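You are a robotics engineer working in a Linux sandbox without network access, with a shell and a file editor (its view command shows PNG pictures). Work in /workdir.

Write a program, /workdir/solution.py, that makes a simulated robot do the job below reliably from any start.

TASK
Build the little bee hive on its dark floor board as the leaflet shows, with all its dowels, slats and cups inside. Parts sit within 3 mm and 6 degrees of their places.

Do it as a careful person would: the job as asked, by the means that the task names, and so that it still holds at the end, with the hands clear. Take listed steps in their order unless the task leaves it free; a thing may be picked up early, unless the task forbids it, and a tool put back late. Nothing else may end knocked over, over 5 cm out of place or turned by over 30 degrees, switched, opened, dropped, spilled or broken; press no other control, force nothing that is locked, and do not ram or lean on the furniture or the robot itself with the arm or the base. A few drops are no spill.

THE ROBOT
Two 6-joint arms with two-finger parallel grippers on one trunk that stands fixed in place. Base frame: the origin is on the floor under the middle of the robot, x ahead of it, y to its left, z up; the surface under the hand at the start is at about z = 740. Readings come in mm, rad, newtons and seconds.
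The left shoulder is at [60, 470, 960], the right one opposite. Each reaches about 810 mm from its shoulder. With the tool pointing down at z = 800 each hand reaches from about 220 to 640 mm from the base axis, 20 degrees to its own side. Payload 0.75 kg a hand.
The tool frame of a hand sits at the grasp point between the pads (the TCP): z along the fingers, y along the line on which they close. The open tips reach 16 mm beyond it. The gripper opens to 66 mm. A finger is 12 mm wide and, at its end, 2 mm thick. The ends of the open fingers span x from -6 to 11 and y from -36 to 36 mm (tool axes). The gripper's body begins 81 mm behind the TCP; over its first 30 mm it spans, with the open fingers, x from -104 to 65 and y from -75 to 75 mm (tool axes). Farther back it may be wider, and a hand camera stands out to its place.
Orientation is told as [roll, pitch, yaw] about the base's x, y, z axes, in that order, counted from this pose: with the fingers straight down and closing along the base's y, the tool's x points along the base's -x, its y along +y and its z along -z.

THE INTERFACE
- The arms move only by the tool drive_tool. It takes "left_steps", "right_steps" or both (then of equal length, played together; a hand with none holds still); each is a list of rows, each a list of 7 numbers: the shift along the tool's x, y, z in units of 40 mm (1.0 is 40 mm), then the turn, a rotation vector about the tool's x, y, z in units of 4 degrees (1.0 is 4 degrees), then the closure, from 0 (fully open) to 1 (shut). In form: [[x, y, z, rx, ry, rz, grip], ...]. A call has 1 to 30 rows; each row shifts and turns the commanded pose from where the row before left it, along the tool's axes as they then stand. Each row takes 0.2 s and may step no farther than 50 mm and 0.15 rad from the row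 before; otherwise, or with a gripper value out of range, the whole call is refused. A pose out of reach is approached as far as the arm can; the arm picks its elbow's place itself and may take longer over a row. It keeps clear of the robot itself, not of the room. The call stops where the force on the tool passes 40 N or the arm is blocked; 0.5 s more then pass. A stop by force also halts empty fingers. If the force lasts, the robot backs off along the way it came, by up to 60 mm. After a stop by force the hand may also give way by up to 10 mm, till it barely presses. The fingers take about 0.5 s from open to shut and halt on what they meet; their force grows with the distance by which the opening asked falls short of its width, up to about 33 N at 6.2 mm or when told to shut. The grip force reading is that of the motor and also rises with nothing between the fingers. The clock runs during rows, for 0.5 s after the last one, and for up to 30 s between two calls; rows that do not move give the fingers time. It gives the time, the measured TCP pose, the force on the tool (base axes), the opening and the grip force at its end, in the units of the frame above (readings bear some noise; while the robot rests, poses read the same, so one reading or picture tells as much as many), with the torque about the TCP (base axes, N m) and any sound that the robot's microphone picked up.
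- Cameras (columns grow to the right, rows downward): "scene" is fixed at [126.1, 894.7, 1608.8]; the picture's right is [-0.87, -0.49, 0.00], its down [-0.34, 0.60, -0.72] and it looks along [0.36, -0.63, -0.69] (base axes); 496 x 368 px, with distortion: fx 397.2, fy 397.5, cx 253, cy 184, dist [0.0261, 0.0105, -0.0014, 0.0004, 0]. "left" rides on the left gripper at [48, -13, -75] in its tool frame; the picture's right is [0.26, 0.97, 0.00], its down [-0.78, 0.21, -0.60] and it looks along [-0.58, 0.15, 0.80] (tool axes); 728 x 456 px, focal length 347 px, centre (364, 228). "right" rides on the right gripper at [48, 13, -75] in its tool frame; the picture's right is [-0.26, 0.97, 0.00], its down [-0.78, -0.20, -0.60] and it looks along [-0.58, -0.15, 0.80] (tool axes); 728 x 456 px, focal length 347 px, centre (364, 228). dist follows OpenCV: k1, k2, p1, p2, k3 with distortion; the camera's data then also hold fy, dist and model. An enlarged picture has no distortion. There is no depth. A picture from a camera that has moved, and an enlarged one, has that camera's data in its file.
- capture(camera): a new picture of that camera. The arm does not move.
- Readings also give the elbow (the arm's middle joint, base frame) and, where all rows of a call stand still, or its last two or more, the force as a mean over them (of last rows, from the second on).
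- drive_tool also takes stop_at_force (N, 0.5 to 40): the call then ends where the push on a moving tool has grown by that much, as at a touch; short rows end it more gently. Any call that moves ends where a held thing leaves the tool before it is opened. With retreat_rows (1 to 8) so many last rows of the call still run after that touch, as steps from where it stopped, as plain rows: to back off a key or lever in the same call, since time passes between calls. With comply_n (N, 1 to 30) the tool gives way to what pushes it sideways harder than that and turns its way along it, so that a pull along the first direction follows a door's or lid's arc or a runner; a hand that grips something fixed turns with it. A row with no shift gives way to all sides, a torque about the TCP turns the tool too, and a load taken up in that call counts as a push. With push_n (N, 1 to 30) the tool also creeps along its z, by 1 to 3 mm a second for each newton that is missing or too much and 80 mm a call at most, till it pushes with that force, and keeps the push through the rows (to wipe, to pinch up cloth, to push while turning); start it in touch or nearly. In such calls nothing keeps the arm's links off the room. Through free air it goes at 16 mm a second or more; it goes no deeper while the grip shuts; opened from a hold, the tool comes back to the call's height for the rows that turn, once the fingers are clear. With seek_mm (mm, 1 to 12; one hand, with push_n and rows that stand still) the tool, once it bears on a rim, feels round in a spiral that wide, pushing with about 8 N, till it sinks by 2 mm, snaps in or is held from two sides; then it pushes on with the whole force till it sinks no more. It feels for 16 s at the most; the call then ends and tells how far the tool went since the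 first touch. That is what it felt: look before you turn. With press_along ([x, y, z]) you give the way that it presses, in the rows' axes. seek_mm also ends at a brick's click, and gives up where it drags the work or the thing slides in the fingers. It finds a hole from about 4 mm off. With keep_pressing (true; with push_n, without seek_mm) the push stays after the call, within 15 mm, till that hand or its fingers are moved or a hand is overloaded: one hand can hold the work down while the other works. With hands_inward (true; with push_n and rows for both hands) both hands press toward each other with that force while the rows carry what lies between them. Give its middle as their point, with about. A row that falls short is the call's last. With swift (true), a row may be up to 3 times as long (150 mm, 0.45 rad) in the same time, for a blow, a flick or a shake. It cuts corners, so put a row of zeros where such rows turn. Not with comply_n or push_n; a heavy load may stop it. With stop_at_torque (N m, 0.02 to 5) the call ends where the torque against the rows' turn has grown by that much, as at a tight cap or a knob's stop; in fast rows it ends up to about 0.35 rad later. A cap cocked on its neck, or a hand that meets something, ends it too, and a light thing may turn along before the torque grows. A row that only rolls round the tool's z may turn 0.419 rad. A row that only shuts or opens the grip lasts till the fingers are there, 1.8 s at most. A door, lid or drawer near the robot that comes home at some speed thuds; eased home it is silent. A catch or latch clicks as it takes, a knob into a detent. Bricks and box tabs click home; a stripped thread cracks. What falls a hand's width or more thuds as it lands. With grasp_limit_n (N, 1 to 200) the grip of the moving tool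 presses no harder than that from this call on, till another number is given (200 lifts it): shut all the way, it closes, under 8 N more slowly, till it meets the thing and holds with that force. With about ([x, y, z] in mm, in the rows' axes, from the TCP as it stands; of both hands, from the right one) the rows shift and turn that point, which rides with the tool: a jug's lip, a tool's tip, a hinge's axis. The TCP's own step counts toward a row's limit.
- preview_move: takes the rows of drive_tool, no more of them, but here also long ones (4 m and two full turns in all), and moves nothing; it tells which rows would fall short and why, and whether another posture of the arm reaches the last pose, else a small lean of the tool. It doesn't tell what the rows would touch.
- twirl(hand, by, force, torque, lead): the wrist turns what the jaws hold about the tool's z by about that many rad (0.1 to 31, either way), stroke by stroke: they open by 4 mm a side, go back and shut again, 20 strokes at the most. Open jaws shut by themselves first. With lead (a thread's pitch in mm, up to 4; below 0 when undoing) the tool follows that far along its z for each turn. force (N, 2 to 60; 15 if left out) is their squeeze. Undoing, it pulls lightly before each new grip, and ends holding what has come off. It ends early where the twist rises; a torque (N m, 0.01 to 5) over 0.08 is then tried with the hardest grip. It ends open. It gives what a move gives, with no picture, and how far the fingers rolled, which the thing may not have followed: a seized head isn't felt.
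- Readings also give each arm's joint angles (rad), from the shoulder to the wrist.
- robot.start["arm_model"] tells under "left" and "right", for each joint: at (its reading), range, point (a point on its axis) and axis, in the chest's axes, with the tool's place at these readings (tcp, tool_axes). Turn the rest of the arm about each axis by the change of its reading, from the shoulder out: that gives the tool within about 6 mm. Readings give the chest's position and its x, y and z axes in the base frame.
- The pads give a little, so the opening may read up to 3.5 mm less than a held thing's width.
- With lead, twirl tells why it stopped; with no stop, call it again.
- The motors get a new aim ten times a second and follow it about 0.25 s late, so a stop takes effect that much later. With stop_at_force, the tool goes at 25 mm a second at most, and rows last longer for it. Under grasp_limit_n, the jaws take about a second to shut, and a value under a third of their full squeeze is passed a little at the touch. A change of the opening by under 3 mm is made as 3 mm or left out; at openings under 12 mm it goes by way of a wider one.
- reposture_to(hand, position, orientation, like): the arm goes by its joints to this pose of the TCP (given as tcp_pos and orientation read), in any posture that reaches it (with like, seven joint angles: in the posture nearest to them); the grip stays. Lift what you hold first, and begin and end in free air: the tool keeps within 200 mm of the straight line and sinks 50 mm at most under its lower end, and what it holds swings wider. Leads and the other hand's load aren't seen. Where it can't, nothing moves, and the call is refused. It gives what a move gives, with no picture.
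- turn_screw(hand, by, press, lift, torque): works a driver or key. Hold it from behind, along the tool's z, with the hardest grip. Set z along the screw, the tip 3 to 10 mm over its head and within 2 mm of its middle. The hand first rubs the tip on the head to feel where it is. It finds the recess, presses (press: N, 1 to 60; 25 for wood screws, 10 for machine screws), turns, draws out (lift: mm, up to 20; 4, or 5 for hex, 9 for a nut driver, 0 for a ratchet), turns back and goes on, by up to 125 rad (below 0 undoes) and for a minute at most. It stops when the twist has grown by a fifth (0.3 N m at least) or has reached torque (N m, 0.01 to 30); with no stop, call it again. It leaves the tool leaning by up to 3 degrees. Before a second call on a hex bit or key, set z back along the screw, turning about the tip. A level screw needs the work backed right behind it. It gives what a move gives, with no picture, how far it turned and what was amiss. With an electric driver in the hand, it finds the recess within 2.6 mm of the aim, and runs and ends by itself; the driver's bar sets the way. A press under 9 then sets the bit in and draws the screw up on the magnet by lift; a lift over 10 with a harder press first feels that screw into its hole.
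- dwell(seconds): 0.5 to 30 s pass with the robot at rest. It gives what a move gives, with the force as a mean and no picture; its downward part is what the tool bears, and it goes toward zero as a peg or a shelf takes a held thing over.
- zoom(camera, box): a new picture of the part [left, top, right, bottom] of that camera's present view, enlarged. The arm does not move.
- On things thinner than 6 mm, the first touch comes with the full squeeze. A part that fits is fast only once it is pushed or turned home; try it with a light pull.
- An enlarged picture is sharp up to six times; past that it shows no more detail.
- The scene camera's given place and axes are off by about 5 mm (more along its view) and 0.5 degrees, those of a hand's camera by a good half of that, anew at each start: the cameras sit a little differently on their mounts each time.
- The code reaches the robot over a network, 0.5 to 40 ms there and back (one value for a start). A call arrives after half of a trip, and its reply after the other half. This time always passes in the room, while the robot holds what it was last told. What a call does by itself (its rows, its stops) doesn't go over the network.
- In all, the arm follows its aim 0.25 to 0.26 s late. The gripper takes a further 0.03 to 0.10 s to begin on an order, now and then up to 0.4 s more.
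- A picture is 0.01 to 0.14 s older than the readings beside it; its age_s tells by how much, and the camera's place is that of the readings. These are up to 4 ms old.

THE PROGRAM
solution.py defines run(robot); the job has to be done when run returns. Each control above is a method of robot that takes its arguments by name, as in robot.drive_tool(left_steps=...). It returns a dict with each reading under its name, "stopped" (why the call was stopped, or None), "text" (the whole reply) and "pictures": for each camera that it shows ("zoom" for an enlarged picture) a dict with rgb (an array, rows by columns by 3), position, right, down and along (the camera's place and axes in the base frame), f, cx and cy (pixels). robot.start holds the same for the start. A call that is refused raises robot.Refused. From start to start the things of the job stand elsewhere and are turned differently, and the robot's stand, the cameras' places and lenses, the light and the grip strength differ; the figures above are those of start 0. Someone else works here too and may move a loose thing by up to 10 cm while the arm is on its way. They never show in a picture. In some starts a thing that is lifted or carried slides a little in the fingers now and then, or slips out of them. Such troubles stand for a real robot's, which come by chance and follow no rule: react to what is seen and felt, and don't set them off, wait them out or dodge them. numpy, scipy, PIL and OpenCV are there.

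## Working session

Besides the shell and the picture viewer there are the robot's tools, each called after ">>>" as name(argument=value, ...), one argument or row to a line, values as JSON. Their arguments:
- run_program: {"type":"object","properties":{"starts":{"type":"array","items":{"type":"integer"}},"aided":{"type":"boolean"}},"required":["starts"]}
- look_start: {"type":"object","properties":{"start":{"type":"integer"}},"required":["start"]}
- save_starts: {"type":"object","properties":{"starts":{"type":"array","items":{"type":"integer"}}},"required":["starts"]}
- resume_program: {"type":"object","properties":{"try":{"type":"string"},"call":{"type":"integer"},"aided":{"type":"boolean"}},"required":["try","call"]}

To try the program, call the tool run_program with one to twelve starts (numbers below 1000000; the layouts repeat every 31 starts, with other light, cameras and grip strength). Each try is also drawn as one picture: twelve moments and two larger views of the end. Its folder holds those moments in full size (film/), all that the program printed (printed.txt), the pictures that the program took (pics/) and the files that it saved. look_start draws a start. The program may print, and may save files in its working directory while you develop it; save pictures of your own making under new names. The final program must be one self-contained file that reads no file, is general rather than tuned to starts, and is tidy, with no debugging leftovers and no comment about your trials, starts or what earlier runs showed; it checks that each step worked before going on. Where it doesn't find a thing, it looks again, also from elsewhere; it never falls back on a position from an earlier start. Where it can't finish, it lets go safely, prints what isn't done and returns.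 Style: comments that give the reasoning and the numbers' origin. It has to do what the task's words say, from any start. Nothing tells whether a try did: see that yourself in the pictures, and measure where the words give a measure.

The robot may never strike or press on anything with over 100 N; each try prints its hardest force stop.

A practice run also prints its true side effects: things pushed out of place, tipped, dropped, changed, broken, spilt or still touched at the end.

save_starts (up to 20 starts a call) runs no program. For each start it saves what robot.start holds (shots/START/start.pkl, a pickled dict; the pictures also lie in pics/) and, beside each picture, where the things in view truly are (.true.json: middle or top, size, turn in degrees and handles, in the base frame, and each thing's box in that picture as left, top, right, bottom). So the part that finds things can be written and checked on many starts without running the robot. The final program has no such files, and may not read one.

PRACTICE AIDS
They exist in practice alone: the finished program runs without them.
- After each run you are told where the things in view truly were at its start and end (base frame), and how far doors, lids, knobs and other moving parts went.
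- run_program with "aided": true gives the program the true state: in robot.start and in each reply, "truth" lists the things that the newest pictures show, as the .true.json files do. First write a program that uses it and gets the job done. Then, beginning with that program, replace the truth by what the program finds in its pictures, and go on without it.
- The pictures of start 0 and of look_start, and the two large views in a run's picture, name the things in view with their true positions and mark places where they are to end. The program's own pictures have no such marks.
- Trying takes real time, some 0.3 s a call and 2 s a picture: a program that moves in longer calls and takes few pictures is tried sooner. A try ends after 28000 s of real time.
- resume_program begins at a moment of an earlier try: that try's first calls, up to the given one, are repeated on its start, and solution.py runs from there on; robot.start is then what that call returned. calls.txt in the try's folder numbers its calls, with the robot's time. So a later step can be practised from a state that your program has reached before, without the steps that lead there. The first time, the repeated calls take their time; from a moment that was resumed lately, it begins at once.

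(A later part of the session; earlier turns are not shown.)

```bash
cd /workdir && wc -l src/*.py && ls tools old | head -80 && diff -r src old/src033 && echo same
```

```text
   112 src/a_base.py
    90 src/b_belief.py
   254 src/c_shapes.py
   218 src/d_vision.py
    88 src/e_hunt.py
   336 src/f_arm.py
   153 src/g_bench.py
   256 src/h_plan.py
   286 src/i_skills.py
   378 src/j_job.py
  2171 total
old:
014
final028.py
hive1.py
job016.py
src016
src018
src020
src022
src029
src033
src1

tools:
__pycache__
armfit.py
att.py
build.py
cam.py
cup_dev.py
dbg.py
dev.py
dry.py
ed.py
final.py
fit.py
hive.py
job_dev.py
kin.py
lagdata.py
lg.sh
meas.py
mont.py
nl.sh
notes.py
nstat.py
pics.py
plan_test.py
plot.py
plot2.py
pshapes.py
replay.py
score.py
selfhit.py
shapefit.py
sq_dev.py
sqlog.py
stock_test.py
sum.sh
survey_test.py
sv.py
tourfit.py
tr.py
x_dev.py
same
```

```bash
cd /workdir && cat src/a_base.py src/b_belief.py src/c_shapes.py
```

```text
"""Builds the little bee hive in the order of its leaflet.

The arms are soft and their readings are some degrees off, so everything is done by sight.  Every
picture is matched with the edges of the known parts; that corrects one joint estimate of the
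arms' errors, the cameras' mounts and the parts' places.  A planner picks the hand and the grasp
for each part, and hands it on by way of the table where one grasp can't do both ends.

Units are mm, rad and N.  A pose is a 4 x 4 matrix, in the base frame unless said otherwise.
"""
import itertools
import time

import cv2
import numpy as np
from scipy.optimize import linprog
from scipy.spatial import ConvexHull
from scipy.spatial.transform import Rotation

cv2.setNumThreads(1)
inv, norm, rad = np.linalg.inv, np.linalg.norm, np.radians

TABLE = 740.0                       # height of the table, from the task
UP = np.array([0.0, 0.0, 1.0])
GRAVITY = -9.81 * UP
SIDE = {"left": -1, "right": 1}     # the left arm is the mirror image of the right one


class Trouble(Exception):
    """A step didn't work; the text says how."""


# ---------------------------------------------------------------------------------------------
# Poses.  A twist is six numbers: a shift and a rotation vector.
# ---------------------------------------------------------------------------------------------

def rot(axis, angle):
    """Rotation about the x, y or z axis (0, 1, 2); the angle may be an array."""
    angle = np.asarray(angle, float)
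    i, j = (axis + 1) % 3, (axis + 2) % 3
    R = np.zeros(angle.shape + (3, 3))
    R[..., axis, axis] = 1
    R[..., i, i] = R[..., j, j] = np.cos(angle)
    R[..., j, i] = np.sin(angle)
    R[..., i, j] = -R[..., j, i]
    return R


def pose(R=np.eye(3), p=(0, 0, 0)):
    R, p = np.asarray(R, float), np.asarray(p, float)
    T = np.zeros(np.broadcast_shapes(R.shape[:-2], p.shape[:-1]) + (4, 4))
    T[..., :3, :3], T[..., :3, 3], T[..., 3, 3] = R, p, 1
    return T


def shift(x=0.0, y=0.0, z=0.0):
    return pose(p=np.stack(np.broadcast_arrays(x, y, z), -1))


def turn(axis, angle):
    return pose(rot(axis, angle))


def upright(x, y, z, yaw=0.0):
    return shift(x, y, z) @ turn(2, yaw)


def yaw_of(T):
    return np.arctan2(T[..., 1, 0] - T[..., 0, 1], T[..., 0, 0] + T[..., 1, 1])


def on_table(T):
    return upright(*T[:2, 3], TABLE, yaw_of(T))


def lean_of(T):
    return np.arccos(np.clip(T[..., 2, 2], -1, 1))


def apply(T, points):
    return np.asarray(points, float) @ np.swapaxes(T[..., :3, :3], -1, -2) + (
        T[:3, 3] if T.ndim == 2 else T[..., None, :3, 3])


def twist(x):
    x = np.asarray(x, float)
    return pose(cv2.Rodrigues(x[3:].copy())[0], x[:3])


def between(A, B):
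    """The shift and the rotation vector, in base axes, that take pose A to pose B."""
    return np.r_[B[:3, 3] - A[:3, 3], Rotation.from_matrix(B[:3, :3] @ A[:3, :3].T).as_rotvec()]


def untwist(T):
    return between(np.eye(4), T)


def moved(T, x):
    """T shifted, and turned about its own origin, by the twist x in base axes."""
    return pose(twist(x)[:3, :3] @ T[:3, :3], T[:3, 3] + x[:3])


def adjoint(T):
    """Takes a small twist in the frame T to the same motion in the frame that T is given in."""
    R = T[:3, :3]
    return np.block([[R, np.cross(T[:3, 3], R, axis=0)], [np.zeros((3, 3)), R]])


def spread(shift_mm, turn_deg):
    """Six standard deviations; each argument is one number or one for each of x, y, z."""
    return np.r_[np.broadcast_to(shift_mm, 3), rad(np.broadcast_to(turn_deg, 3))].astype(float)


# ---------------------------------------------------------------------------------------------
# What is known: a tree of frames whose errors share one covariance (a Kalman filter)
# ---------------------------------------------------------------------------------------------

class Belief:
    def __init__(self):
        self.frames, self.P = [], np.zeros((0, 0))

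    def add(self, frame, sigma):
        n = len(self.P)
        self.frames.append(frame)
        self.P = np.pad(self.P, (0, 6))
        self.P[n:, n:] = np.diag(sigma ** 2)
        return slice(n, n + 6)

    def save(self):
        return self.P.copy(), [(frame, frame.parent, frame.local) for frame in self.frames]

    def restore(self, saved):
        self.P, self.frames = saved[0].copy(), [entry[0] for entry in saved[1]]
        for frame, parent, local in saved[1]:
            frame.parent, frame.local = parent, local

    def correct(self, step, gained):
        for frame in self.frames:
            frame.local = frame.stepped(step)
        self.P = self.P - gained
        self.P = (self.P + self.P.T) / 2

    def jacobian(self, frame, reference, about):
        """How the errors move the frame against the reference, as a twist in the frame about."""
        J = frame.jacobian() - (reference.jacobian() if reference else 0)
        return adjoint(inv(about)) @ J

    def loosen(self, frame, sigma, about=None):
        """Allows that the frame has moved by so much (in the frame about, else its own)."""
        L = np.diag(sigma) if about is None else adjoint(inv(frame.T) @ about) * sigma
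        self.P[frame.index, frame.index] += L @ L.T

    def fade(self, frame, keep, sigma):
        """Keeps only a share of what is known of a frame that is sigma off its parent."""
        frame.local = twist(keep * untwist(frame.local))
        self.P[frame.index] *= keep
        self.P[:, frame.index] *= keep
        self.loosen(frame, sigma * np.sqrt(1 - keep ** 2))

    def attach(self, frame, parent):
        """From now on the frame rides with this parent (None: the room)."""
        T = frame.T
        J = self.jacobian(frame, parent, T)
        self.P[frame.index] = J @ self.P
        self.P[:, frame.index] = self.P @ J.T
        frame.parent, frame.local = parent, inv(parent.T) @ T if parent else T

    def put(self, frame, parent, local, sigma):
        """Forgets where the frame was and takes it to be at local on the parent."""
        self.fade(frame, 0, sigma)
        frame.parent, frame.local = parent, local


class Frame:
    """A pose on its parent; its error is a twist in its own axes."""

    def __init__(self, belief, parent, local, sigma):
        self.belief, self.parent, self.local = belief, parent, local
        self.index = belief.add(self, sigma)

    @property
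    def T(self):
        return self.pose()

    def stepped(self, step):
        return self.local if step is None else self.local @ twist(step[self.index])

    def on_parent(self, step):
        return self.stepped(step)

    def pose(self, step=None):
        """The pose, if the errors of all frames were as in step."""
        return self.parent.pose(step) @ self.on_parent(step) if self.parent else self.on_parent(step)

    def own_jacobian(self):
        return adjoint(self.T)

    def jacobian(self):
        J = self.parent.jacobian() if self.parent else np.zeros((6, len(self.belief.P)))
        J[:, self.index] = self.own_jacobian()
        return J


# ---------------------------------------------------------------------------------------------
# The parts.  Each part's frame is as it sits in the finished hive: the origin is under its
# middle, x points to the back, z up.  Sizes were measured in enlarged pictures.
# ---------------------------------------------------------------------------------------------

# Colours as log(red / green), log(blue / green) and log brightness, each less that of the grey
# table: the mean and the spread that they show in pictures.
PAINTS = dict(
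    wood=((0.26, -0.30, 0.0), (0.07, 0.06, 0.35)), dark=((0.28, -0.20, -0.18), (0.06, 0.07, 0.35)),
    pale=((0.12, -0.24, 0.15), (0.06, 0.07, 0.35)), bamboo=((0.0, -0.37, 0.2), (0.08, 0.12, 0.35)),
    blue=((-0.5, 0.47, -0.4), (0.2, 0.17, 0.6)), yellow=((0.15, -1.05, -0.25), (0.1, 0.35, 0.6)),
    white=((-0.02, 0.04, 0.1), (0.06, 0.06, 0.4)), green=((-0.57, -0.34, -0.25), (0.15, 0.15, 0.6)),
    red=((0.9, -0.11, -0.55), (0.22, 0.15, 0.6)), orange=((0.5, -0.9, -0.55), (0.15, 0.33, 0.7)),
    brown=((0.33, -0.11, -0.5), (0.07, 0.07, 0.35)), paper=((-0.02, 0.04, 0.45), (0.06, 0.06, 0.2)))


def grid(x0, x1, y0, y1, z0, z1, pitch):
    """Points that fill a block, a face or a line, at most pitch apart."""
    axes = [np.linspace(a, b, int(np.ceil(abs(b - a) / pitch)) + 1) for a, b in ((x0, x1), (y0, y1), (z0, z1))]
    return np.stack(np.meshgrid(*axes), -1).reshape(-1, 3)


def square(x, y, z, pitch):
    """Points on the level outline of a rectangle that reaches x and y from the middle."""
    return np.vstack([grid(*sides, z, z, pitch) for k in (-1, 1)
                      for sides in ((-x, x, k * y, k * y), (k * x, k * x, -y, y))])


def ring(r, z, count):
    a = np.arange(count) * 2 * np.pi / count
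    return np.c_[r * np.cos(a), r * np.sin(a), z + 0 * a]


class Shape:
    """A part's sharp edges (as points 1 mm apart), its colours and its bulk (blocks and barrels)."""

    def __init__(self):
        self.points, self.tangents = np.zeros((0, 3)), np.zeros((0, 3))
        self.marks = np.zeros(0, bool)      # edges that tell the part's front, or where it ends
        self.small = np.zeros(0, bool)      # holes, notches and the like
        self.blocks, self.barrels = np.zeros((0, 2, 3)), []
        self.pieces = []                    # the corners of each block and barrel
        self.cloud = np.zeros((0, 3))       # points all over the underside
        self.skin = []                      # paint, points, their normal or None, weight
        self.clarity = 1.0                  # how much of its edges shows, against the other parts'

    @property
    def big(self):
        return len(self.points) > 800

    def paint(self, name, points, normal=None, weight=1.0):
        """Points of this colour; with a weight below 0, points beside the part that aren't."""
        self.skin.append((name, points, normal, weight))
        return self

    def add(self, points, tangents, mark):
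        self.points = np.vstack([self.points, points])
        self.tangents = np.vstack([self.tangents, np.broadcast_to(tangents, points.shape)])
        self.marks = np.r_[self.marks, np.full(len(points), mark)]
        self.small = np.r_[self.small, np.full(len(points), len(points) < 50)]
        return self

    def line(self, a, b, mark=False):
        a, b = np.array(a, float), np.array(b, float)
        length = norm(b - a)
        along = np.arange(1.0, length - 0.9)            # corners are rounded: leave them out
        return self.add(a + along[:, None] * (b - a) / length, (b - a) / length, mark)

    def outline(self, corners, mark=False):
        for a, b in zip(corners, corners[1:] + corners[:1]):
            self.line(a, b, mark)
        return self

    def rect(self, x0, x1, y0, y1, z, mark=False):
        return self.outline([(x0, y0, z), (x1, y0, z), (x1, y1, z), (x0, y1, z)], mark)

    def circle(self, centre, r, mark=False, axis=2):
        out = np.roll(ring(1, 0, max(int(2 * np.pi * r), 48)), axis - 2, axis=1)
        return self.add(centre + r * out, np.cross(np.eye(3)[axis], out), mark)

    def wires(self, x0, x1, y0, y1, z0, z1, mark=False):
        for x, y in itertools.product((x0, x1), (y0, y1)):
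            self.line((x, y, z0), (x, y, z1), mark)
        return self.rect(x0, x1, y0, y1, z0, mark).rect(x0, x1, y0, y1, z1, mark)

    def bulk(self, x0, x1, y0, y1, z0, z1):
        self.blocks = np.concatenate([self.blocks, [np.sort([(x0, y0, z0), (x1, y1, z1)], 0)]])
        self.pieces.append(grid(x0, x1, y0, y1, z0, z1, 1000))
        self.cloud = np.vstack([self.cloud, grid(x0, x1, y0, y1, z0, z0, 12)])
        return self

    def block(self, *sides, mark=False):
        return self.bulk(*sides).wires(*sides, mark=mark)

    def barrel(self, r, z0, z1):
        self.barrels.append((r, z0, z1))
        self.pieces.append(np.vstack([ring(r, z0, 12), ring(r, z1, 12)]))
        self.cloud = np.vstack([self.cloud, ring(r, z0, 8)])
        return self

    def edges(self, eye):
        """Points and tangents of all edges, with the outlines of round things as seen from eye."""
        points, tangents = [self.points], [self.tangents]
        for r, z0, z1 in self.barrels:
            z = np.arange(z0 + 0.5, z1, 0.7)
            half = np.arccos(min(r / max(norm(eye[:2]), 1e-6), 1))
            for a in np.arctan2(eye[1], eye[0]) + np.array([-half, half]):
                points.append(np.c_[r * np.cos(a) + 0 * z, r * np.sin(a) + 0 * z, z])
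                tangents.append(np.tile(UP, (len(z), 1)))
        extra = (0, sum(map(len, points[1:])))
        return (np.vstack(points), np.vstack(tangents), np.pad(self.marks, extra),
                np.pad(self.small, extra, constant_values=True))

    def hides(self, points, eye, slack=0.35):
        """Which points have this shape between them and the eye (all in the shape's frame)."""
        ray = eye - points
        ray[np.abs(ray) < 1e-9] = 1e-9
        hidden = np.zeros(len(points), bool)
        if len(self.blocks):
            sides = self.blocks + np.array([slack, -slack])[:, None]
            t = (sides[:, :, None] - points) / ray
            enter, leave = t.min(1).max(-1), t.max(1).min(-1)
            hidden |= (np.maximum(enter, 0) < np.minimum(leave, 1)).any(0)
        for r, z0, z1 in self.barrels:
            t = np.clip((np.array([[z0 + slack], [z1 - slack]]) - points[:, 2]) / ray[:, 2], 0, 1)
            nearest = -(points[:, :2] * ray[:, :2]).sum(1) / (ray[:, :2] ** 2).sum(1)
            nearest = np.clip(nearest, t.min(0), t.max(0))
            hidden |= (t[0] != t[1]) & (norm(points[:, :2] + nearest[:, None] * ray[:, :2], axis=1) < r - slack)
        return hidden


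FLOOR_H, NEST_H, BROOD_H, HONEY_H = 30.0, 60.0, 50.0, 45.0
HOLES, HOLE_R = [(-45, 70), (-45, -70)], 5.4        # for the dowels, alike on all three levels
NOTCHES = (36, 0, -36)                              # for the slats, in the nest box
CUP_SEATS, HONEY_FLOOR = [(-12, 27), (-12, -27)], 12.0
LID_PLUG, LID_TOP = 6.0, 22.0


def box_shape(height, colour, notches=()):
    """A frame, 160 mm square, of 20 mm walls."""
    s = Shape().wires(-80, 80, -80, 80, 0, height)
    s.paint("wood", square(73, 73, height, 18)).paint("wood", square(88, 88, height, 22), weight=-0.6)
    for k in (-1, 1):
        s.bulk(60 * k, 80 * k, -80, 80, 0, height).bulk(-80, 80, 60 * k, 80 * k, 0, height)
        s.paint(colour, grid(80 * k, 80 * k, -66, 66, 12, height - 12, 40), (k, 0, 0), 0.5)
        s.paint(colour, grid(-66, 66, 80 * k, 80 * k, 12, height - 12, 40), (0, k, 0), 0.5)
    wall = [(60, 60)]
    for y in notches:
        wall += [(60, y + 6.5), (70.7, y + 6.5), (70.7, y - 6.5), (60, y - 6.5)]
    wall.append((60, -60))
    return s.outline([(k * x, k * y, height) for k in (1, -1) for x, y in wall])


def make_shapes():
    floor = Shape().block(-110, 95, -100, 100, 0, FLOOR_H)
    nest = box_shape(NEST_H, "blue", NOTCHES).rect(-60, 60, -60, 60, 0).circle((-80, 0, 21.6), 4.5, True, axis=0)
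    brood = box_shape(BROOD_H, "yellow").rect(-60, 60, -60, 60, 0)
    for shape, top in ((floor, FLOOR_H), (nest, NEST_H), (brood, BROOD_H)):
        for x, y in HOLES:
            shape.circle((x, y, top), HOLE_R, mark=True)
    honey = box_shape(HONEY_H, "white").bulk(-60, 60, -60, 60, 0, HONEY_FLOOR)
    honey.rect(42.5, 52, -45, 45, HONEY_FLOOR, mark=True)
    for x, y in CUP_SEATS:
        honey.circle((x, y, HONEY_FLOOR), 15, mark=True)
    lid = Shape().block(-80, 80, -80, 80, LID_PLUG, LID_TOP).bulk(-60, 60, -60, 60, 0, LID_PLUG)
    lid.circle((0, 0, LID_TOP), 7.5)
    tray = Shape().block(-40, 40, -90, 90, 0, 18).rect(-2.7, 2.7, -74.5, -34.5, 18, mark=True)
    rest = Shape()
    for k in (-1, 1):
        nest.block(-90, -86, k * 13.7, k * 26.3, 0, 30, mark=True).bulk(-86, -80, k * 20.5, k * 26.3, 0, 30)
        lid.block(k * 41.5, k * 58.5, -69.5, 69.5, LID_TOP, 39, mark=True)
        rest.block(k * 40, k * 50, -60, 60, 0, 12)
        for y in (-0.5, 35, 70.5):
            tray.circle((k * 20, y, 18), HOLE_R, mark=True)
    plate = Shape().block(-2.5, 2.5, -20, 20, 0, 50).bulk(-17.5, -2.5, -4, 4, 14, 22)
    plate.circle((-17.5, 0, 18), 5, mark=True, axis=0).circle((-2.5, 0, 18), 5, mark=True, axis=0)
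    dowel = Shape().barrel(5, 3, 27).circle((0, 0, 30), 3.3).circle((0, 0, 0), 3.3)
    cup = Shape().barrel(14, 0, 26).circle((0, 0, 0), 14).circle((0, 0, 26), 14).circle((0, 0, 26), 12)
    bung = Shape().barrel(7, 0, 14).barrel(12, 15, 26).circle((0, 0, 0), 7)
    bung.circle((0, 0, 15), 11.8).circle((0, 0, 27), 11.3)
    lid.clarity = bung.clarity = 0.85       # both are dark, with rounded edges
    slat = Shape().block(-70, 70, -6, 6, 0, 8)
    slat.marks, rest.marks = np.abs(slat.points[:, 0]) == 70, np.abs(rest.points[:, 1]) == 60
    leaflet = Shape().outline([(0, -212.5, 0), (0, 212.5, 0), (142, 212.5, 265), (142, -212.5, 265)])
    for x in range(0, 142, 8):
        leaflet.bulk(x, 200, -212, 212, x * 1.87, (x + 8) * 1.87)
    for colour, sides in (("green", (14, 32, -160, -122)), ("paper", (3, 3, -205, 205)),
                          ("paper", (136, 136, -205, 40)), ("paper", (10, 130, 208, 208))):
        leaflet.paint(colour, grid(*sides, 0, 0, 14) @ [[1, 0, 1.87], [0, 1, 0], [0, 0, 0]], (-0.88, 0, 0.47))
    for shape, colour, inside, beside in (
            (floor, "dark", grid(-102, 87, -92, 92, 30, 30, 32), square(112, 110, 15, 28) - [7.5, 0, 0]),
            (lid, "green", grid(-72, 72, -72, 72, 22, 22, 25), square(92, 92, 14, 24)),
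            (tray, "pale", grid(-33, 33, -83, 83, 18, 18, 24), square(50, 100, 9, 20)),
            (slat, "bamboo", grid(-65, 65, 0, 0, 7, 7, 10), square(80, 15, 4, 20)),
            (plate, "red", grid(0, 0, -15, 15, 6, 44, 10), square(0, 27, 25, 54)),
            (cup, "orange", np.vstack([ring(10, 10, 6), ring(10, 22, 6)]), ring(28, 13, 8)),
            (bung, "brown", np.vstack([ring(7, 18, 6), ring(7, 26, 6)]), ring(22, 20, 8)),
            (dowel, "pale", grid(0, 0, 0, 0, 5, 27, 4), ring(12, 20, 8))):
        shape.paint(colour, inside).paint(colour, beside, weight=-0.7)
    return dict(floor=floor, nest=nest, brood=brood, honey=honey, lid=lid, plate=plate, dowel=dowel, cup=cup,
                bung=bung, slat=slat, tray=tray, rest=rest, leaflet=leaflet)


SHAPES = make_shapes()


class Part(Frame):
    def __init__(self, belief, kind, parent, local, sigma):
        super().__init__(belief, parent, local, sigma)
        self.kind, self.shape = kind, SHAPES.get(kind)
        self.built = kind == "floor"    # belongs to the hive
        self.lost = False               # isn't where it is believed to be


def pieces_of(parts):
    return [apply(T, piece) for part in parts for T in [part.T] for piece in part.shape.pieces]


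class Relief:
    """How high things stand, as a map with a pixel to the mm.  The hand always comes from above,
    so where it clears this map it also clears all on its way down."""

    CORNER, SIZE = np.array([0, -900]), np.array([1150, 1950])
    STAND = grid(0, 186, -900, 1050, TABLE, 843, 2000)      # the robot's own, as preview_move tells of it

    def __init__(self, pieces):
        self.pieces, self.maps = sorted([self.STAND, *pieces], key=lambda piece: piece[:, 2].max()), {}

    def height(self, points, margin=0):
        """The highest top within margin mm of each point."""
        if margin not in self.maps:
            image = self.maps[margin] = np.full(self.SIZE[::-1], TABLE, np.float32)
            for piece in self.pieces:
                hull = cv2.convexHull(np.round(piece[:, :2] - self.CORNER).astype(np.int32))
                cv2.fillConvexPoly(image, hull, piece[:, 2].max())
                cv2.polylines(image, [hull], True, piece[:, 2].max(), max(2 * margin, 1))
        ij = np.clip(points[..., :2] - self.CORNER + 0.5, 0, self.SIZE - 1).astype(np.int32)
        return self.maps[margin][ij[..., 1], ij[..., 0]]

    def headroom(self, T, cloud, margin):
        """For each pose, how far the cloud is above all that lies within margin mm of it."""
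        room = [(points[..., 2] - self.height(points, margin)).min(-1)
                for k in range(0, len(T), 500) for points in [apply(T[k:k + 500], cloud)]]
        return np.concatenate(room or [[]])

    def settle(self, T, shape):
        """Where a part comes to rest if it falls at T: on the plane that holds its middle lowest."""
        heights = self.height(apply(on_table(T), shape.cloud), 1) - shape.cloud[:, 2]
        plane = np.c_[np.ones(len(heights)), shape.cloud[:, :2]]
        z, dx, dy = linprog([1, 0, 0], -plane, -heights, bounds=[(TABLE, None), (-0.5, 0.5), (-0.5, 0.5)]).x
        return upright(*T[:2, 3], z, yaw_of(T)) @ twist([0, 0, 0, np.arctan(dy), -np.arctan(dx), 0])
```

```bash
cd /workdir && cat src/d_vision.py src/e_hunt.py
```

```text
# ---------------------------------------------------------------------------------------------
# Seeing: the edges of the parts' shapes are fitted to the edges in pictures
# ---------------------------------------------------------------------------------------------

class View:
    """A picture without distortion.  Points are given in its camera's axes: right, down, along."""

    def __init__(self, picture, arm):
        self.rgb, self.f, self.arm, self.camera, self.q = picture["rgb"], picture["f"], arm, arm.camera, arm.q
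        self.centre = np.array([picture["cx"], picture["cy"]]) - 0.5
        self.size = np.array(self.rgb.shape[1::-1])
        self.smooth = cv2.GaussianBlur(self.rgb.astype(np.float32), (0, 0), 0.8)
        self.robot = np.zeros(self.rgb.shape[:2], np.uint8)     # where the robot is in the way

    @property
    def T(self):
        """Where the camera was."""
        return self.arm.tool_at(self.q) @ self.camera.local

    def project(self, points):
        depth = np.maximum(points[..., 2], 1e-3)
        return points[..., :2] * (self.f / depth)[..., None] + self.centre, depth

    def onto(self, uv, z):
        """Where the rays through pixels meet the level z, in the base frame."""
        T, xy = self.T, (np.asarray(uv, float) - self.centre) / self.f
        ray = np.concatenate([xy, np.ones(xy.shape[:-1] + (1,))], -1) @ T[:3, :3].T
        return T[:3, 3] + ray * ((z - T[2, 3]) / np.minimum(ray[..., 2], -1e-3))[..., None]

    def free(self, uv, border=3):
        """Which pixels lie in the picture and not behind the robot."""
        inside = ((uv > border) & (uv < self.size - 1 - border)).all(-1)
        ij = np.clip(uv, 0, self.size - 1).astype(int)
        return inside & (self.robot[ij[..., 1], ij[..., 0]] == 0)

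    def colours(self, uv):
        flat = uv.reshape(-1, uv.shape[-2], 2).astype(np.float32)
        found = cv2.remap(self.smooth, flat, None, cv2.INTER_LINEAR, borderMode=cv2.BORDER_REPLICATE)
        return found.reshape(uv.shape[:-1] + (3,))

    def paint_robot(self, points, margin):
        """Marks the convex hull of these points, grown by so many pixels, as robot."""
        uv, depth = self.project(points)
        uv = uv[depth > 5]
        if len(uv) > 2:
            hull = cv2.convexHull(np.clip(uv, -2e4, 2e4).astype(np.int32))
            cv2.fillConvexPoly(self.robot, hull, 1)
            cv2.polylines(self.robot, [hull], True, 1, int(np.clip(2 * margin, 1, 200)))


def contrast(a, b):
    """How much two colours differ, and how bright they are.  A change of hue counts more than one
    of brightness alone, which wood grain and shadows make too."""
    mean = (a + b) / 2 + 20
    step = b - a
    size2 = (mean * mean).sum(-1)
    bright2 = (step * mean).sum(-1) ** 2 / size2
    return np.sqrt(bright2 + 6 * np.maximum((step * step).sum(-1) - bright2, 0)), np.sqrt(size2)


class Edges:
    """The points of a part's edges that a view should show, some pixels apart.

    poses tells where this part and those that may hide it are, in the camera's axes.
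    """

    def __init__(self, view, part, poses, step):
        self.view, self.part, T = view, part, poses[part]
        local, tangent, marks, small = part.shape.edges(inv(T)[:3, 3])
        points, tangent = apply(T, local), tangent @ T[:3, :3].T
        uv, depth = view.project(points)
        way = view.project(points + 0.1 * tangent)[0] - uv
        length = norm(way, axis=1) + 1e-9
        # Small features are sampled twice as closely as long edges.
        run = np.cumsum(np.minimum(10 * length * np.where(small, 2, 1) / step, 1))
        keep = (np.diff(np.floor(run), prepend=0) > 0) & view.free(uv) & (depth > 20)
        keep = np.flatnonzero(keep & (length > 0.015 * view.f / depth))     # not seen end on
        for other, T in poses.items():
            if len(keep):
                back = inv(T)
                keep = keep[~other.shape.hides(apply(back, points[keep]), back[:3, 3])]
        self.local, self.uv, self.marks = local[keep], uv[keep], marks[keep]
        self.way = way[keep] / length[keep, None]
        self.normal = self.way[:, ::-1] * [1, -1]
        self.noise = np.hypot(0.6, 0.15 * view.f / depth[keep])     # blur, and 0.15 mm of rounding

    def search(self, reach):
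        """Finds the four clearest steps of colour within reach pixels across each point."""
        offsets = np.arange(-reach - 4, reach + 5, dtype=float)
        across = self.uv[:, None] + offsets[:, None] * self.normal[:, None]
        profile = sum(self.view.colours(across + k * self.way[:, None]) for k in (-1.5, 0, 1.5)) / 3
        step, level = contrast(profile[:, :-2], profile[:, 2:])
        # A true edge is a sharp peak; grain and shadows are broad slopes.
        sharp = (step[:, 3:-3] - 0.7 * np.minimum(step[:, :-6], step[:, 6:])) / level[:, 3:-3]
        left, mid, right = step[:, 2:-4], step[:, 3:-3], step[:, 4:-2]
        peak = (mid >= left) & (mid > right) & self.view.free(across[:, 4:-4], 1)
        fine = offsets[4:-4] + 0.5 * (right - left) / np.maximum(2 * mid - left - right, 1e-6)
        self.strength = sharp ** 2 / (sharp ** 2 + 0.05 ** 2) * (sharp > 0)
        clear = np.where(peak, self.strength + 0.3 * np.minimum(sharp, 1), 0)
        best = np.argsort(-clear, axis=1)[:, :4]
        self.clear = np.take_along_axis(clear, best, 1)
        self.found = np.where(self.clear > 0, np.take_along_axis(fine, best, 1), 0)

    def offset(self, T):
        """How far across its edge each point has moved if the part stands at T."""
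        return ((self.view.project(apply(T, self.local))[0] - self.uv) * self.normal).sum(-1)

    def slope(self, T):
        """The change of the offsets for a twist of the part in its own axes."""
        uv, depth = self.view.project(apply(T, self.local))
        along = -((uv - self.view.centre) * self.normal).sum(1)
        per_mm = np.c_[self.normal * self.view.f, along] / depth[:, None] @ T[:3, :3]
        return np.c_[per_mm, np.cross(self.local, per_mm)]

    def hits(self):
        """For each point, from 0 to 1, how clearly an edge lies right there."""
        near = np.exp(-0.5 * (self.found / (1.6 * self.noise[:, None])) ** 2)
        return (np.minimum(self.clear, 1) * near).max(1)


class Fit:
    """Finds the errors of the belief that put the parts' edges on those in a view.

    It works on z, the parts' twists against the camera in units of their joint uncertainty.
    The parts in others only hide things.  The belief changes only with accept().
    """

    SHAPE_DOUBT = spread(0.15, 0.1)     # what no picture gets beyond, however many edges it shows

    def __init__(self, view, parts, others=(), guesses=3000):
        self.view, self.parts, self.belief = view, list(parts), view.camera.belief
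        self.others = [p for p in others if p not in self.parts]
        view.arm.suppose(view.q)
        A = np.vstack([self.belief.jacobian(p, view.camera, p.T) for p in self.parts])
        own = np.diag(np.tile(self.SHAPE_DOUBT ** 2, len(self.parts)))
        self.L = np.linalg.cholesky(A @ self.belief.P @ A.T + own)
        self.G, self.own = self.belief.P @ A.T @ inv(self.L).T, own @ inv(self.L).T
        self.z, self.H = np.zeros(len(A)), np.eye(len(A))
        self.look(14)
        if self.edges:
            wide = guesses and max(map(self.doubt, self.edges)) > 2.5
            if wide:
                self.guess(guesses)
            self.refine(0.4 if wide else 1.0)
            self.refine(0.15)
            self.look(6)
        for e in self.edges:
            e.search(3)

    def poses(self, others=()):
        step = self.G @ self.z
        back = inv(self.view.camera.pose(step))
        poses = {p: back @ p.pose(step) for p in [*self.parts, *others]}
        for p, x in zip(self.parts, (self.own @ self.z).reshape(-1, 6)):
            poses[p] = poses[p] @ twist(x)
        return poses

    def look(self, step):
        self.seen = self.poses(self.others)
        self.edges = [e for e in (Edges(self.view, p, self.seen, step) for p in self.parts) if len(e.uv)]

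    def jacobian(self, e, T):
        k = 6 * self.parts.index(e.part)
        return e.slope(T) @ self.L[k:k + 6]

    def doubt(self, e):
        """How many pixels the edges may be off before the fit."""
        return np.percentile(norm(self.jacobian(e, self.seen[e.part]), axis=1), 80)

    def refine(self, scale):
        self.look(6)
        widths = [np.clip(scale * self.doubt(e), 1.5, 12) for e in self.edges]
        for e, width in zip(self.edges, widths):
            e.search(int(2.5 * width + 1))
        for cooling in (1, 1, 0.7, 0.5, 0.35, 0.2, 0.1, 0):
            self.H, g, poses = np.eye(len(self.z)), -self.z, self.poses()
            for e, width in zip(self.edges, widths):
                miss = e.found - e.offset(poses[e.part])[:, None]
                trust = e.clear * np.exp(-0.5 * (miss / np.hypot(cooling * width, 1.3 * e.noise)[:, None]) ** 2)
                trust /= trust.sum(1, keepdims=True) + 0.25
                J = self.jacobian(e, poses[e.part])
                worth = 0.25 / e.noise ** 2         # neighbouring points err alike: four count as one
                self.H += J.T @ (J * (worth * trust.sum(1))[:, None])
                g = g + J.T @ (worth * (trust * miss).sum(1))
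            self.z = self.z + np.linalg.solve(self.H, g)

    def guess(self, count):
        """Starts from the best of many random poses, since edges may be mistaken for others."""
        reach = int(np.clip(3 * max(map(self.doubt, self.edges)), 6, 90))
        J = np.vstack([self.jacobian(e, self.seen[e.part]) for e in self.edges]).astype(np.float32)
        for e in self.edges:
            e.search(reach)
        strength = np.vstack([e.strength for e in self.edges]).astype(np.float32)
        rng, rows = np.random.default_rng(0), np.arange(len(J))
        z = rng.normal(0, 1.2, (count, len(self.z)))
        shown = np.linalg.svd(J, full_matrices=False)
        shown = shown[2][shown[1] > 0.5 * np.sqrt(len(J))]      # the ways that move edges by 0.5 px
        for blur, jitter in ((reach / 12, 0.4), (reach / 20, 0.2), (reach / 40, 0.08), (0, 0)):
            blur, z = max(blur, 0.8), z @ shown.T @ shown
            soft = cv2.GaussianBlur(cv2.dilate(strength, np.ones((1, 1 + 2 * int(blur / 2)))), (0, 1), blur)
            soft -= soft.mean(1, keepdims=True)
            column = np.clip(z.astype(np.float32) @ J.T + reach + 0.5, 0, 2 * reach).astype(int)
            score = soft[rows, column].sum(1) - 0.0013 * len(J) * (z ** 2).sum(1)
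            best = z[np.argsort(-score)[:count // 40]]
            z = np.repeat(best, 20, axis=0)
            z = np.vstack([best, z + rng.normal(0, jitter, z.shape)])
        self.z = best[0]

    def quality(self, part=None, marks=False):
        """The share of expected edge points that were found, and how many were expected."""
        hits = [e.hits()[e.marks | (not marks)] / e.part.shape.clarity for e in self.edges if part in (None, e.part)]
        hits = np.concatenate(hits or [[]])
        return hits.sum() / max(len(hits), 1), len(hits)

    def accept(self):
        self.belief.correct(self.G @ self.z, self.G @ (np.eye(len(self.z)) - inv(self.H)) @ self.G.T)


# ---------------------------------------------------------------------------------------------
# Finding: colours tell roughly where a part is, and its edges must then bear that out
# ---------------------------------------------------------------------------------------------

def tint(rgb):
    red, green, blue = np.moveaxis(np.log(rgb + 3), -1, 0)
    return np.stack([red - green, blue - green, (red + green + blue) / 3], -1)


class Palette:
    """Tells how much places in a view look like a paint.  The known parts hide what is behind them."""

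    def __init__(self, view, known, rng):
        self.view, self.back = view, inv(view.T)
        self.tops = np.zeros(view.robot.shape, np.uint16)       # the top of the known part in each pixel
        for piece in sorted(pieces_of(known), key=lambda piece: piece[:, 2].max()):
            uv, depth = view.project(apply(self.back, piece))
            if depth.min() > 20:
                cv2.fillConvexPoly(self.tops, cv2.convexHull(np.round(uv).astype(np.int32)), piece[:, 2].max() + 0.5)
        self.pixels = rng.uniform(0, view.size - 1, (20000, 2))
        self.pixels = self.pixels[view.free(self.pixels)]
        # The table is the commonest warm grey; measuring against it takes out the camera's cast.
        tints, self.table = tint(self.at(view.smooth, self.pixels)), np.array([0.13, -0.18, 0])
        for width in (0.12, 0.06, 0.04):
            grey = norm((tints - self.table)[:, :2], axis=1) < width
            if grey.sum() > 50:
                self.table = np.r_[np.median(tints[grey, :2], 0), np.percentile(tints[grey, 2], 65)]

    def at(self, image, uv):
        ij = np.clip(uv + 0.5, 0, self.view.size - 1).astype(int)
        return image[ij[..., 1], ij[..., 0]]

    def likeness(self, paint, uv):
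        mean, width = PAINTS[paint]
        rgb = self.at(self.view.smooth, uv)
        width = width * (1 + 1.5 * (rgb[:, [0, 2, 2]] > 250))       # a clipped colour tells less
        miss2 = (((tint(rgb) - self.table - mean) / width) ** 2).sum(-1)
        return 1 / (1 + (miss2 / 5) ** 2)

    def guesses(self, shape, stances, allowed, count, rng):
        """The best of many poses that put a point of the part's main colour on a pixel of it."""
        paint, points = shape.skin[0][:2]
        uv = self.pixels[self.likeness(paint, self.pixels) > 0.5]
        uv = rng.permutation(np.repeat(uv, 12, axis=0))[:2500]
        T = turn(2, rng.uniform(0, 2 * np.pi, len(uv))) @ rng.choice(stances, len(uv))
        point = apply(T, rng.choice(points, len(uv))[:, None])[:, 0]
        T[:, :2, 3] += (self.view.onto(uv, point[:, 2]) - point)[:, :2]
        T = T[allowed(T)]
        return T[np.argsort(-self.score(shape, T))[:count]]

    def score(self, shape, T):
        """Up to about 1 for poses at which the colours fit, and 0 for those out of view."""
        C, total = self.back @ T, 0
        for paint, local, normal, weight in shape.skin:
            points, height = apply(C, local), T[:, 2, :3] @ local.T + T[:, 2, 3:]
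            uv, depth = self.view.project(points)
            shown = self.view.free(uv) & (depth > 50) & (depth < 900) & (height > self.at(self.tops, uv))
            if normal:
                shown &= (points * (C[:, None, :3, :3] @ normal)).sum(-1) < -0.15 * depth
            like = np.zeros(shown.shape)
            like[shown] = self.likeness(paint, uv[shown]) - (0.3 if weight > 0 else 0)
            total = total + weight / 0.7 * like.mean(1)
        return total


def candidates(shape, stances, palettes, allowed, count, rng):
    """Up to count poses, apart from one another, at which the colours fit best, with their scores."""
    def score(T):
        return np.where(allowed(T), sum(p.score(shape, T) for p in palettes), -1)

    T = np.concatenate([p.guesses(shape, stances, allowed, 100 + 400 // len(palettes), rng) for p in palettes])
    size = np.ptp(np.vstack(shape.pieces)[:, :2], axis=0)
    scores, found = score(T), []
    while len(found) < count and len(T) and scores.max() > 0.15:
        best = T[np.argmax(scores)]
        for step in (1, 0.6, 0.3, 0.15):
            x, y, yaw = step * rng.normal(0, 1, (3, 40)) * np.r_[0.06 * size + 2.5, 0.12][:, None]
            level = upright(*best[:3, 3], yaw_of(best))
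            near = level @ upright(x, y, 0, yaw) @ inv(level) @ best
            near[0] = best
            tried = score(near)
            best = near[np.argmax(tried)]
        found.append((tried.max(), best))
        keep = (np.abs(apply(inv(best), T[:, :3, 3])[:, :2]) > 0.3 * size + 12).any(1)
        keep[np.argmax(scores)] = False
        T, scores = T[keep], scores[keep]
    return sorted(found, key=lambda entry: -entry[0])
```

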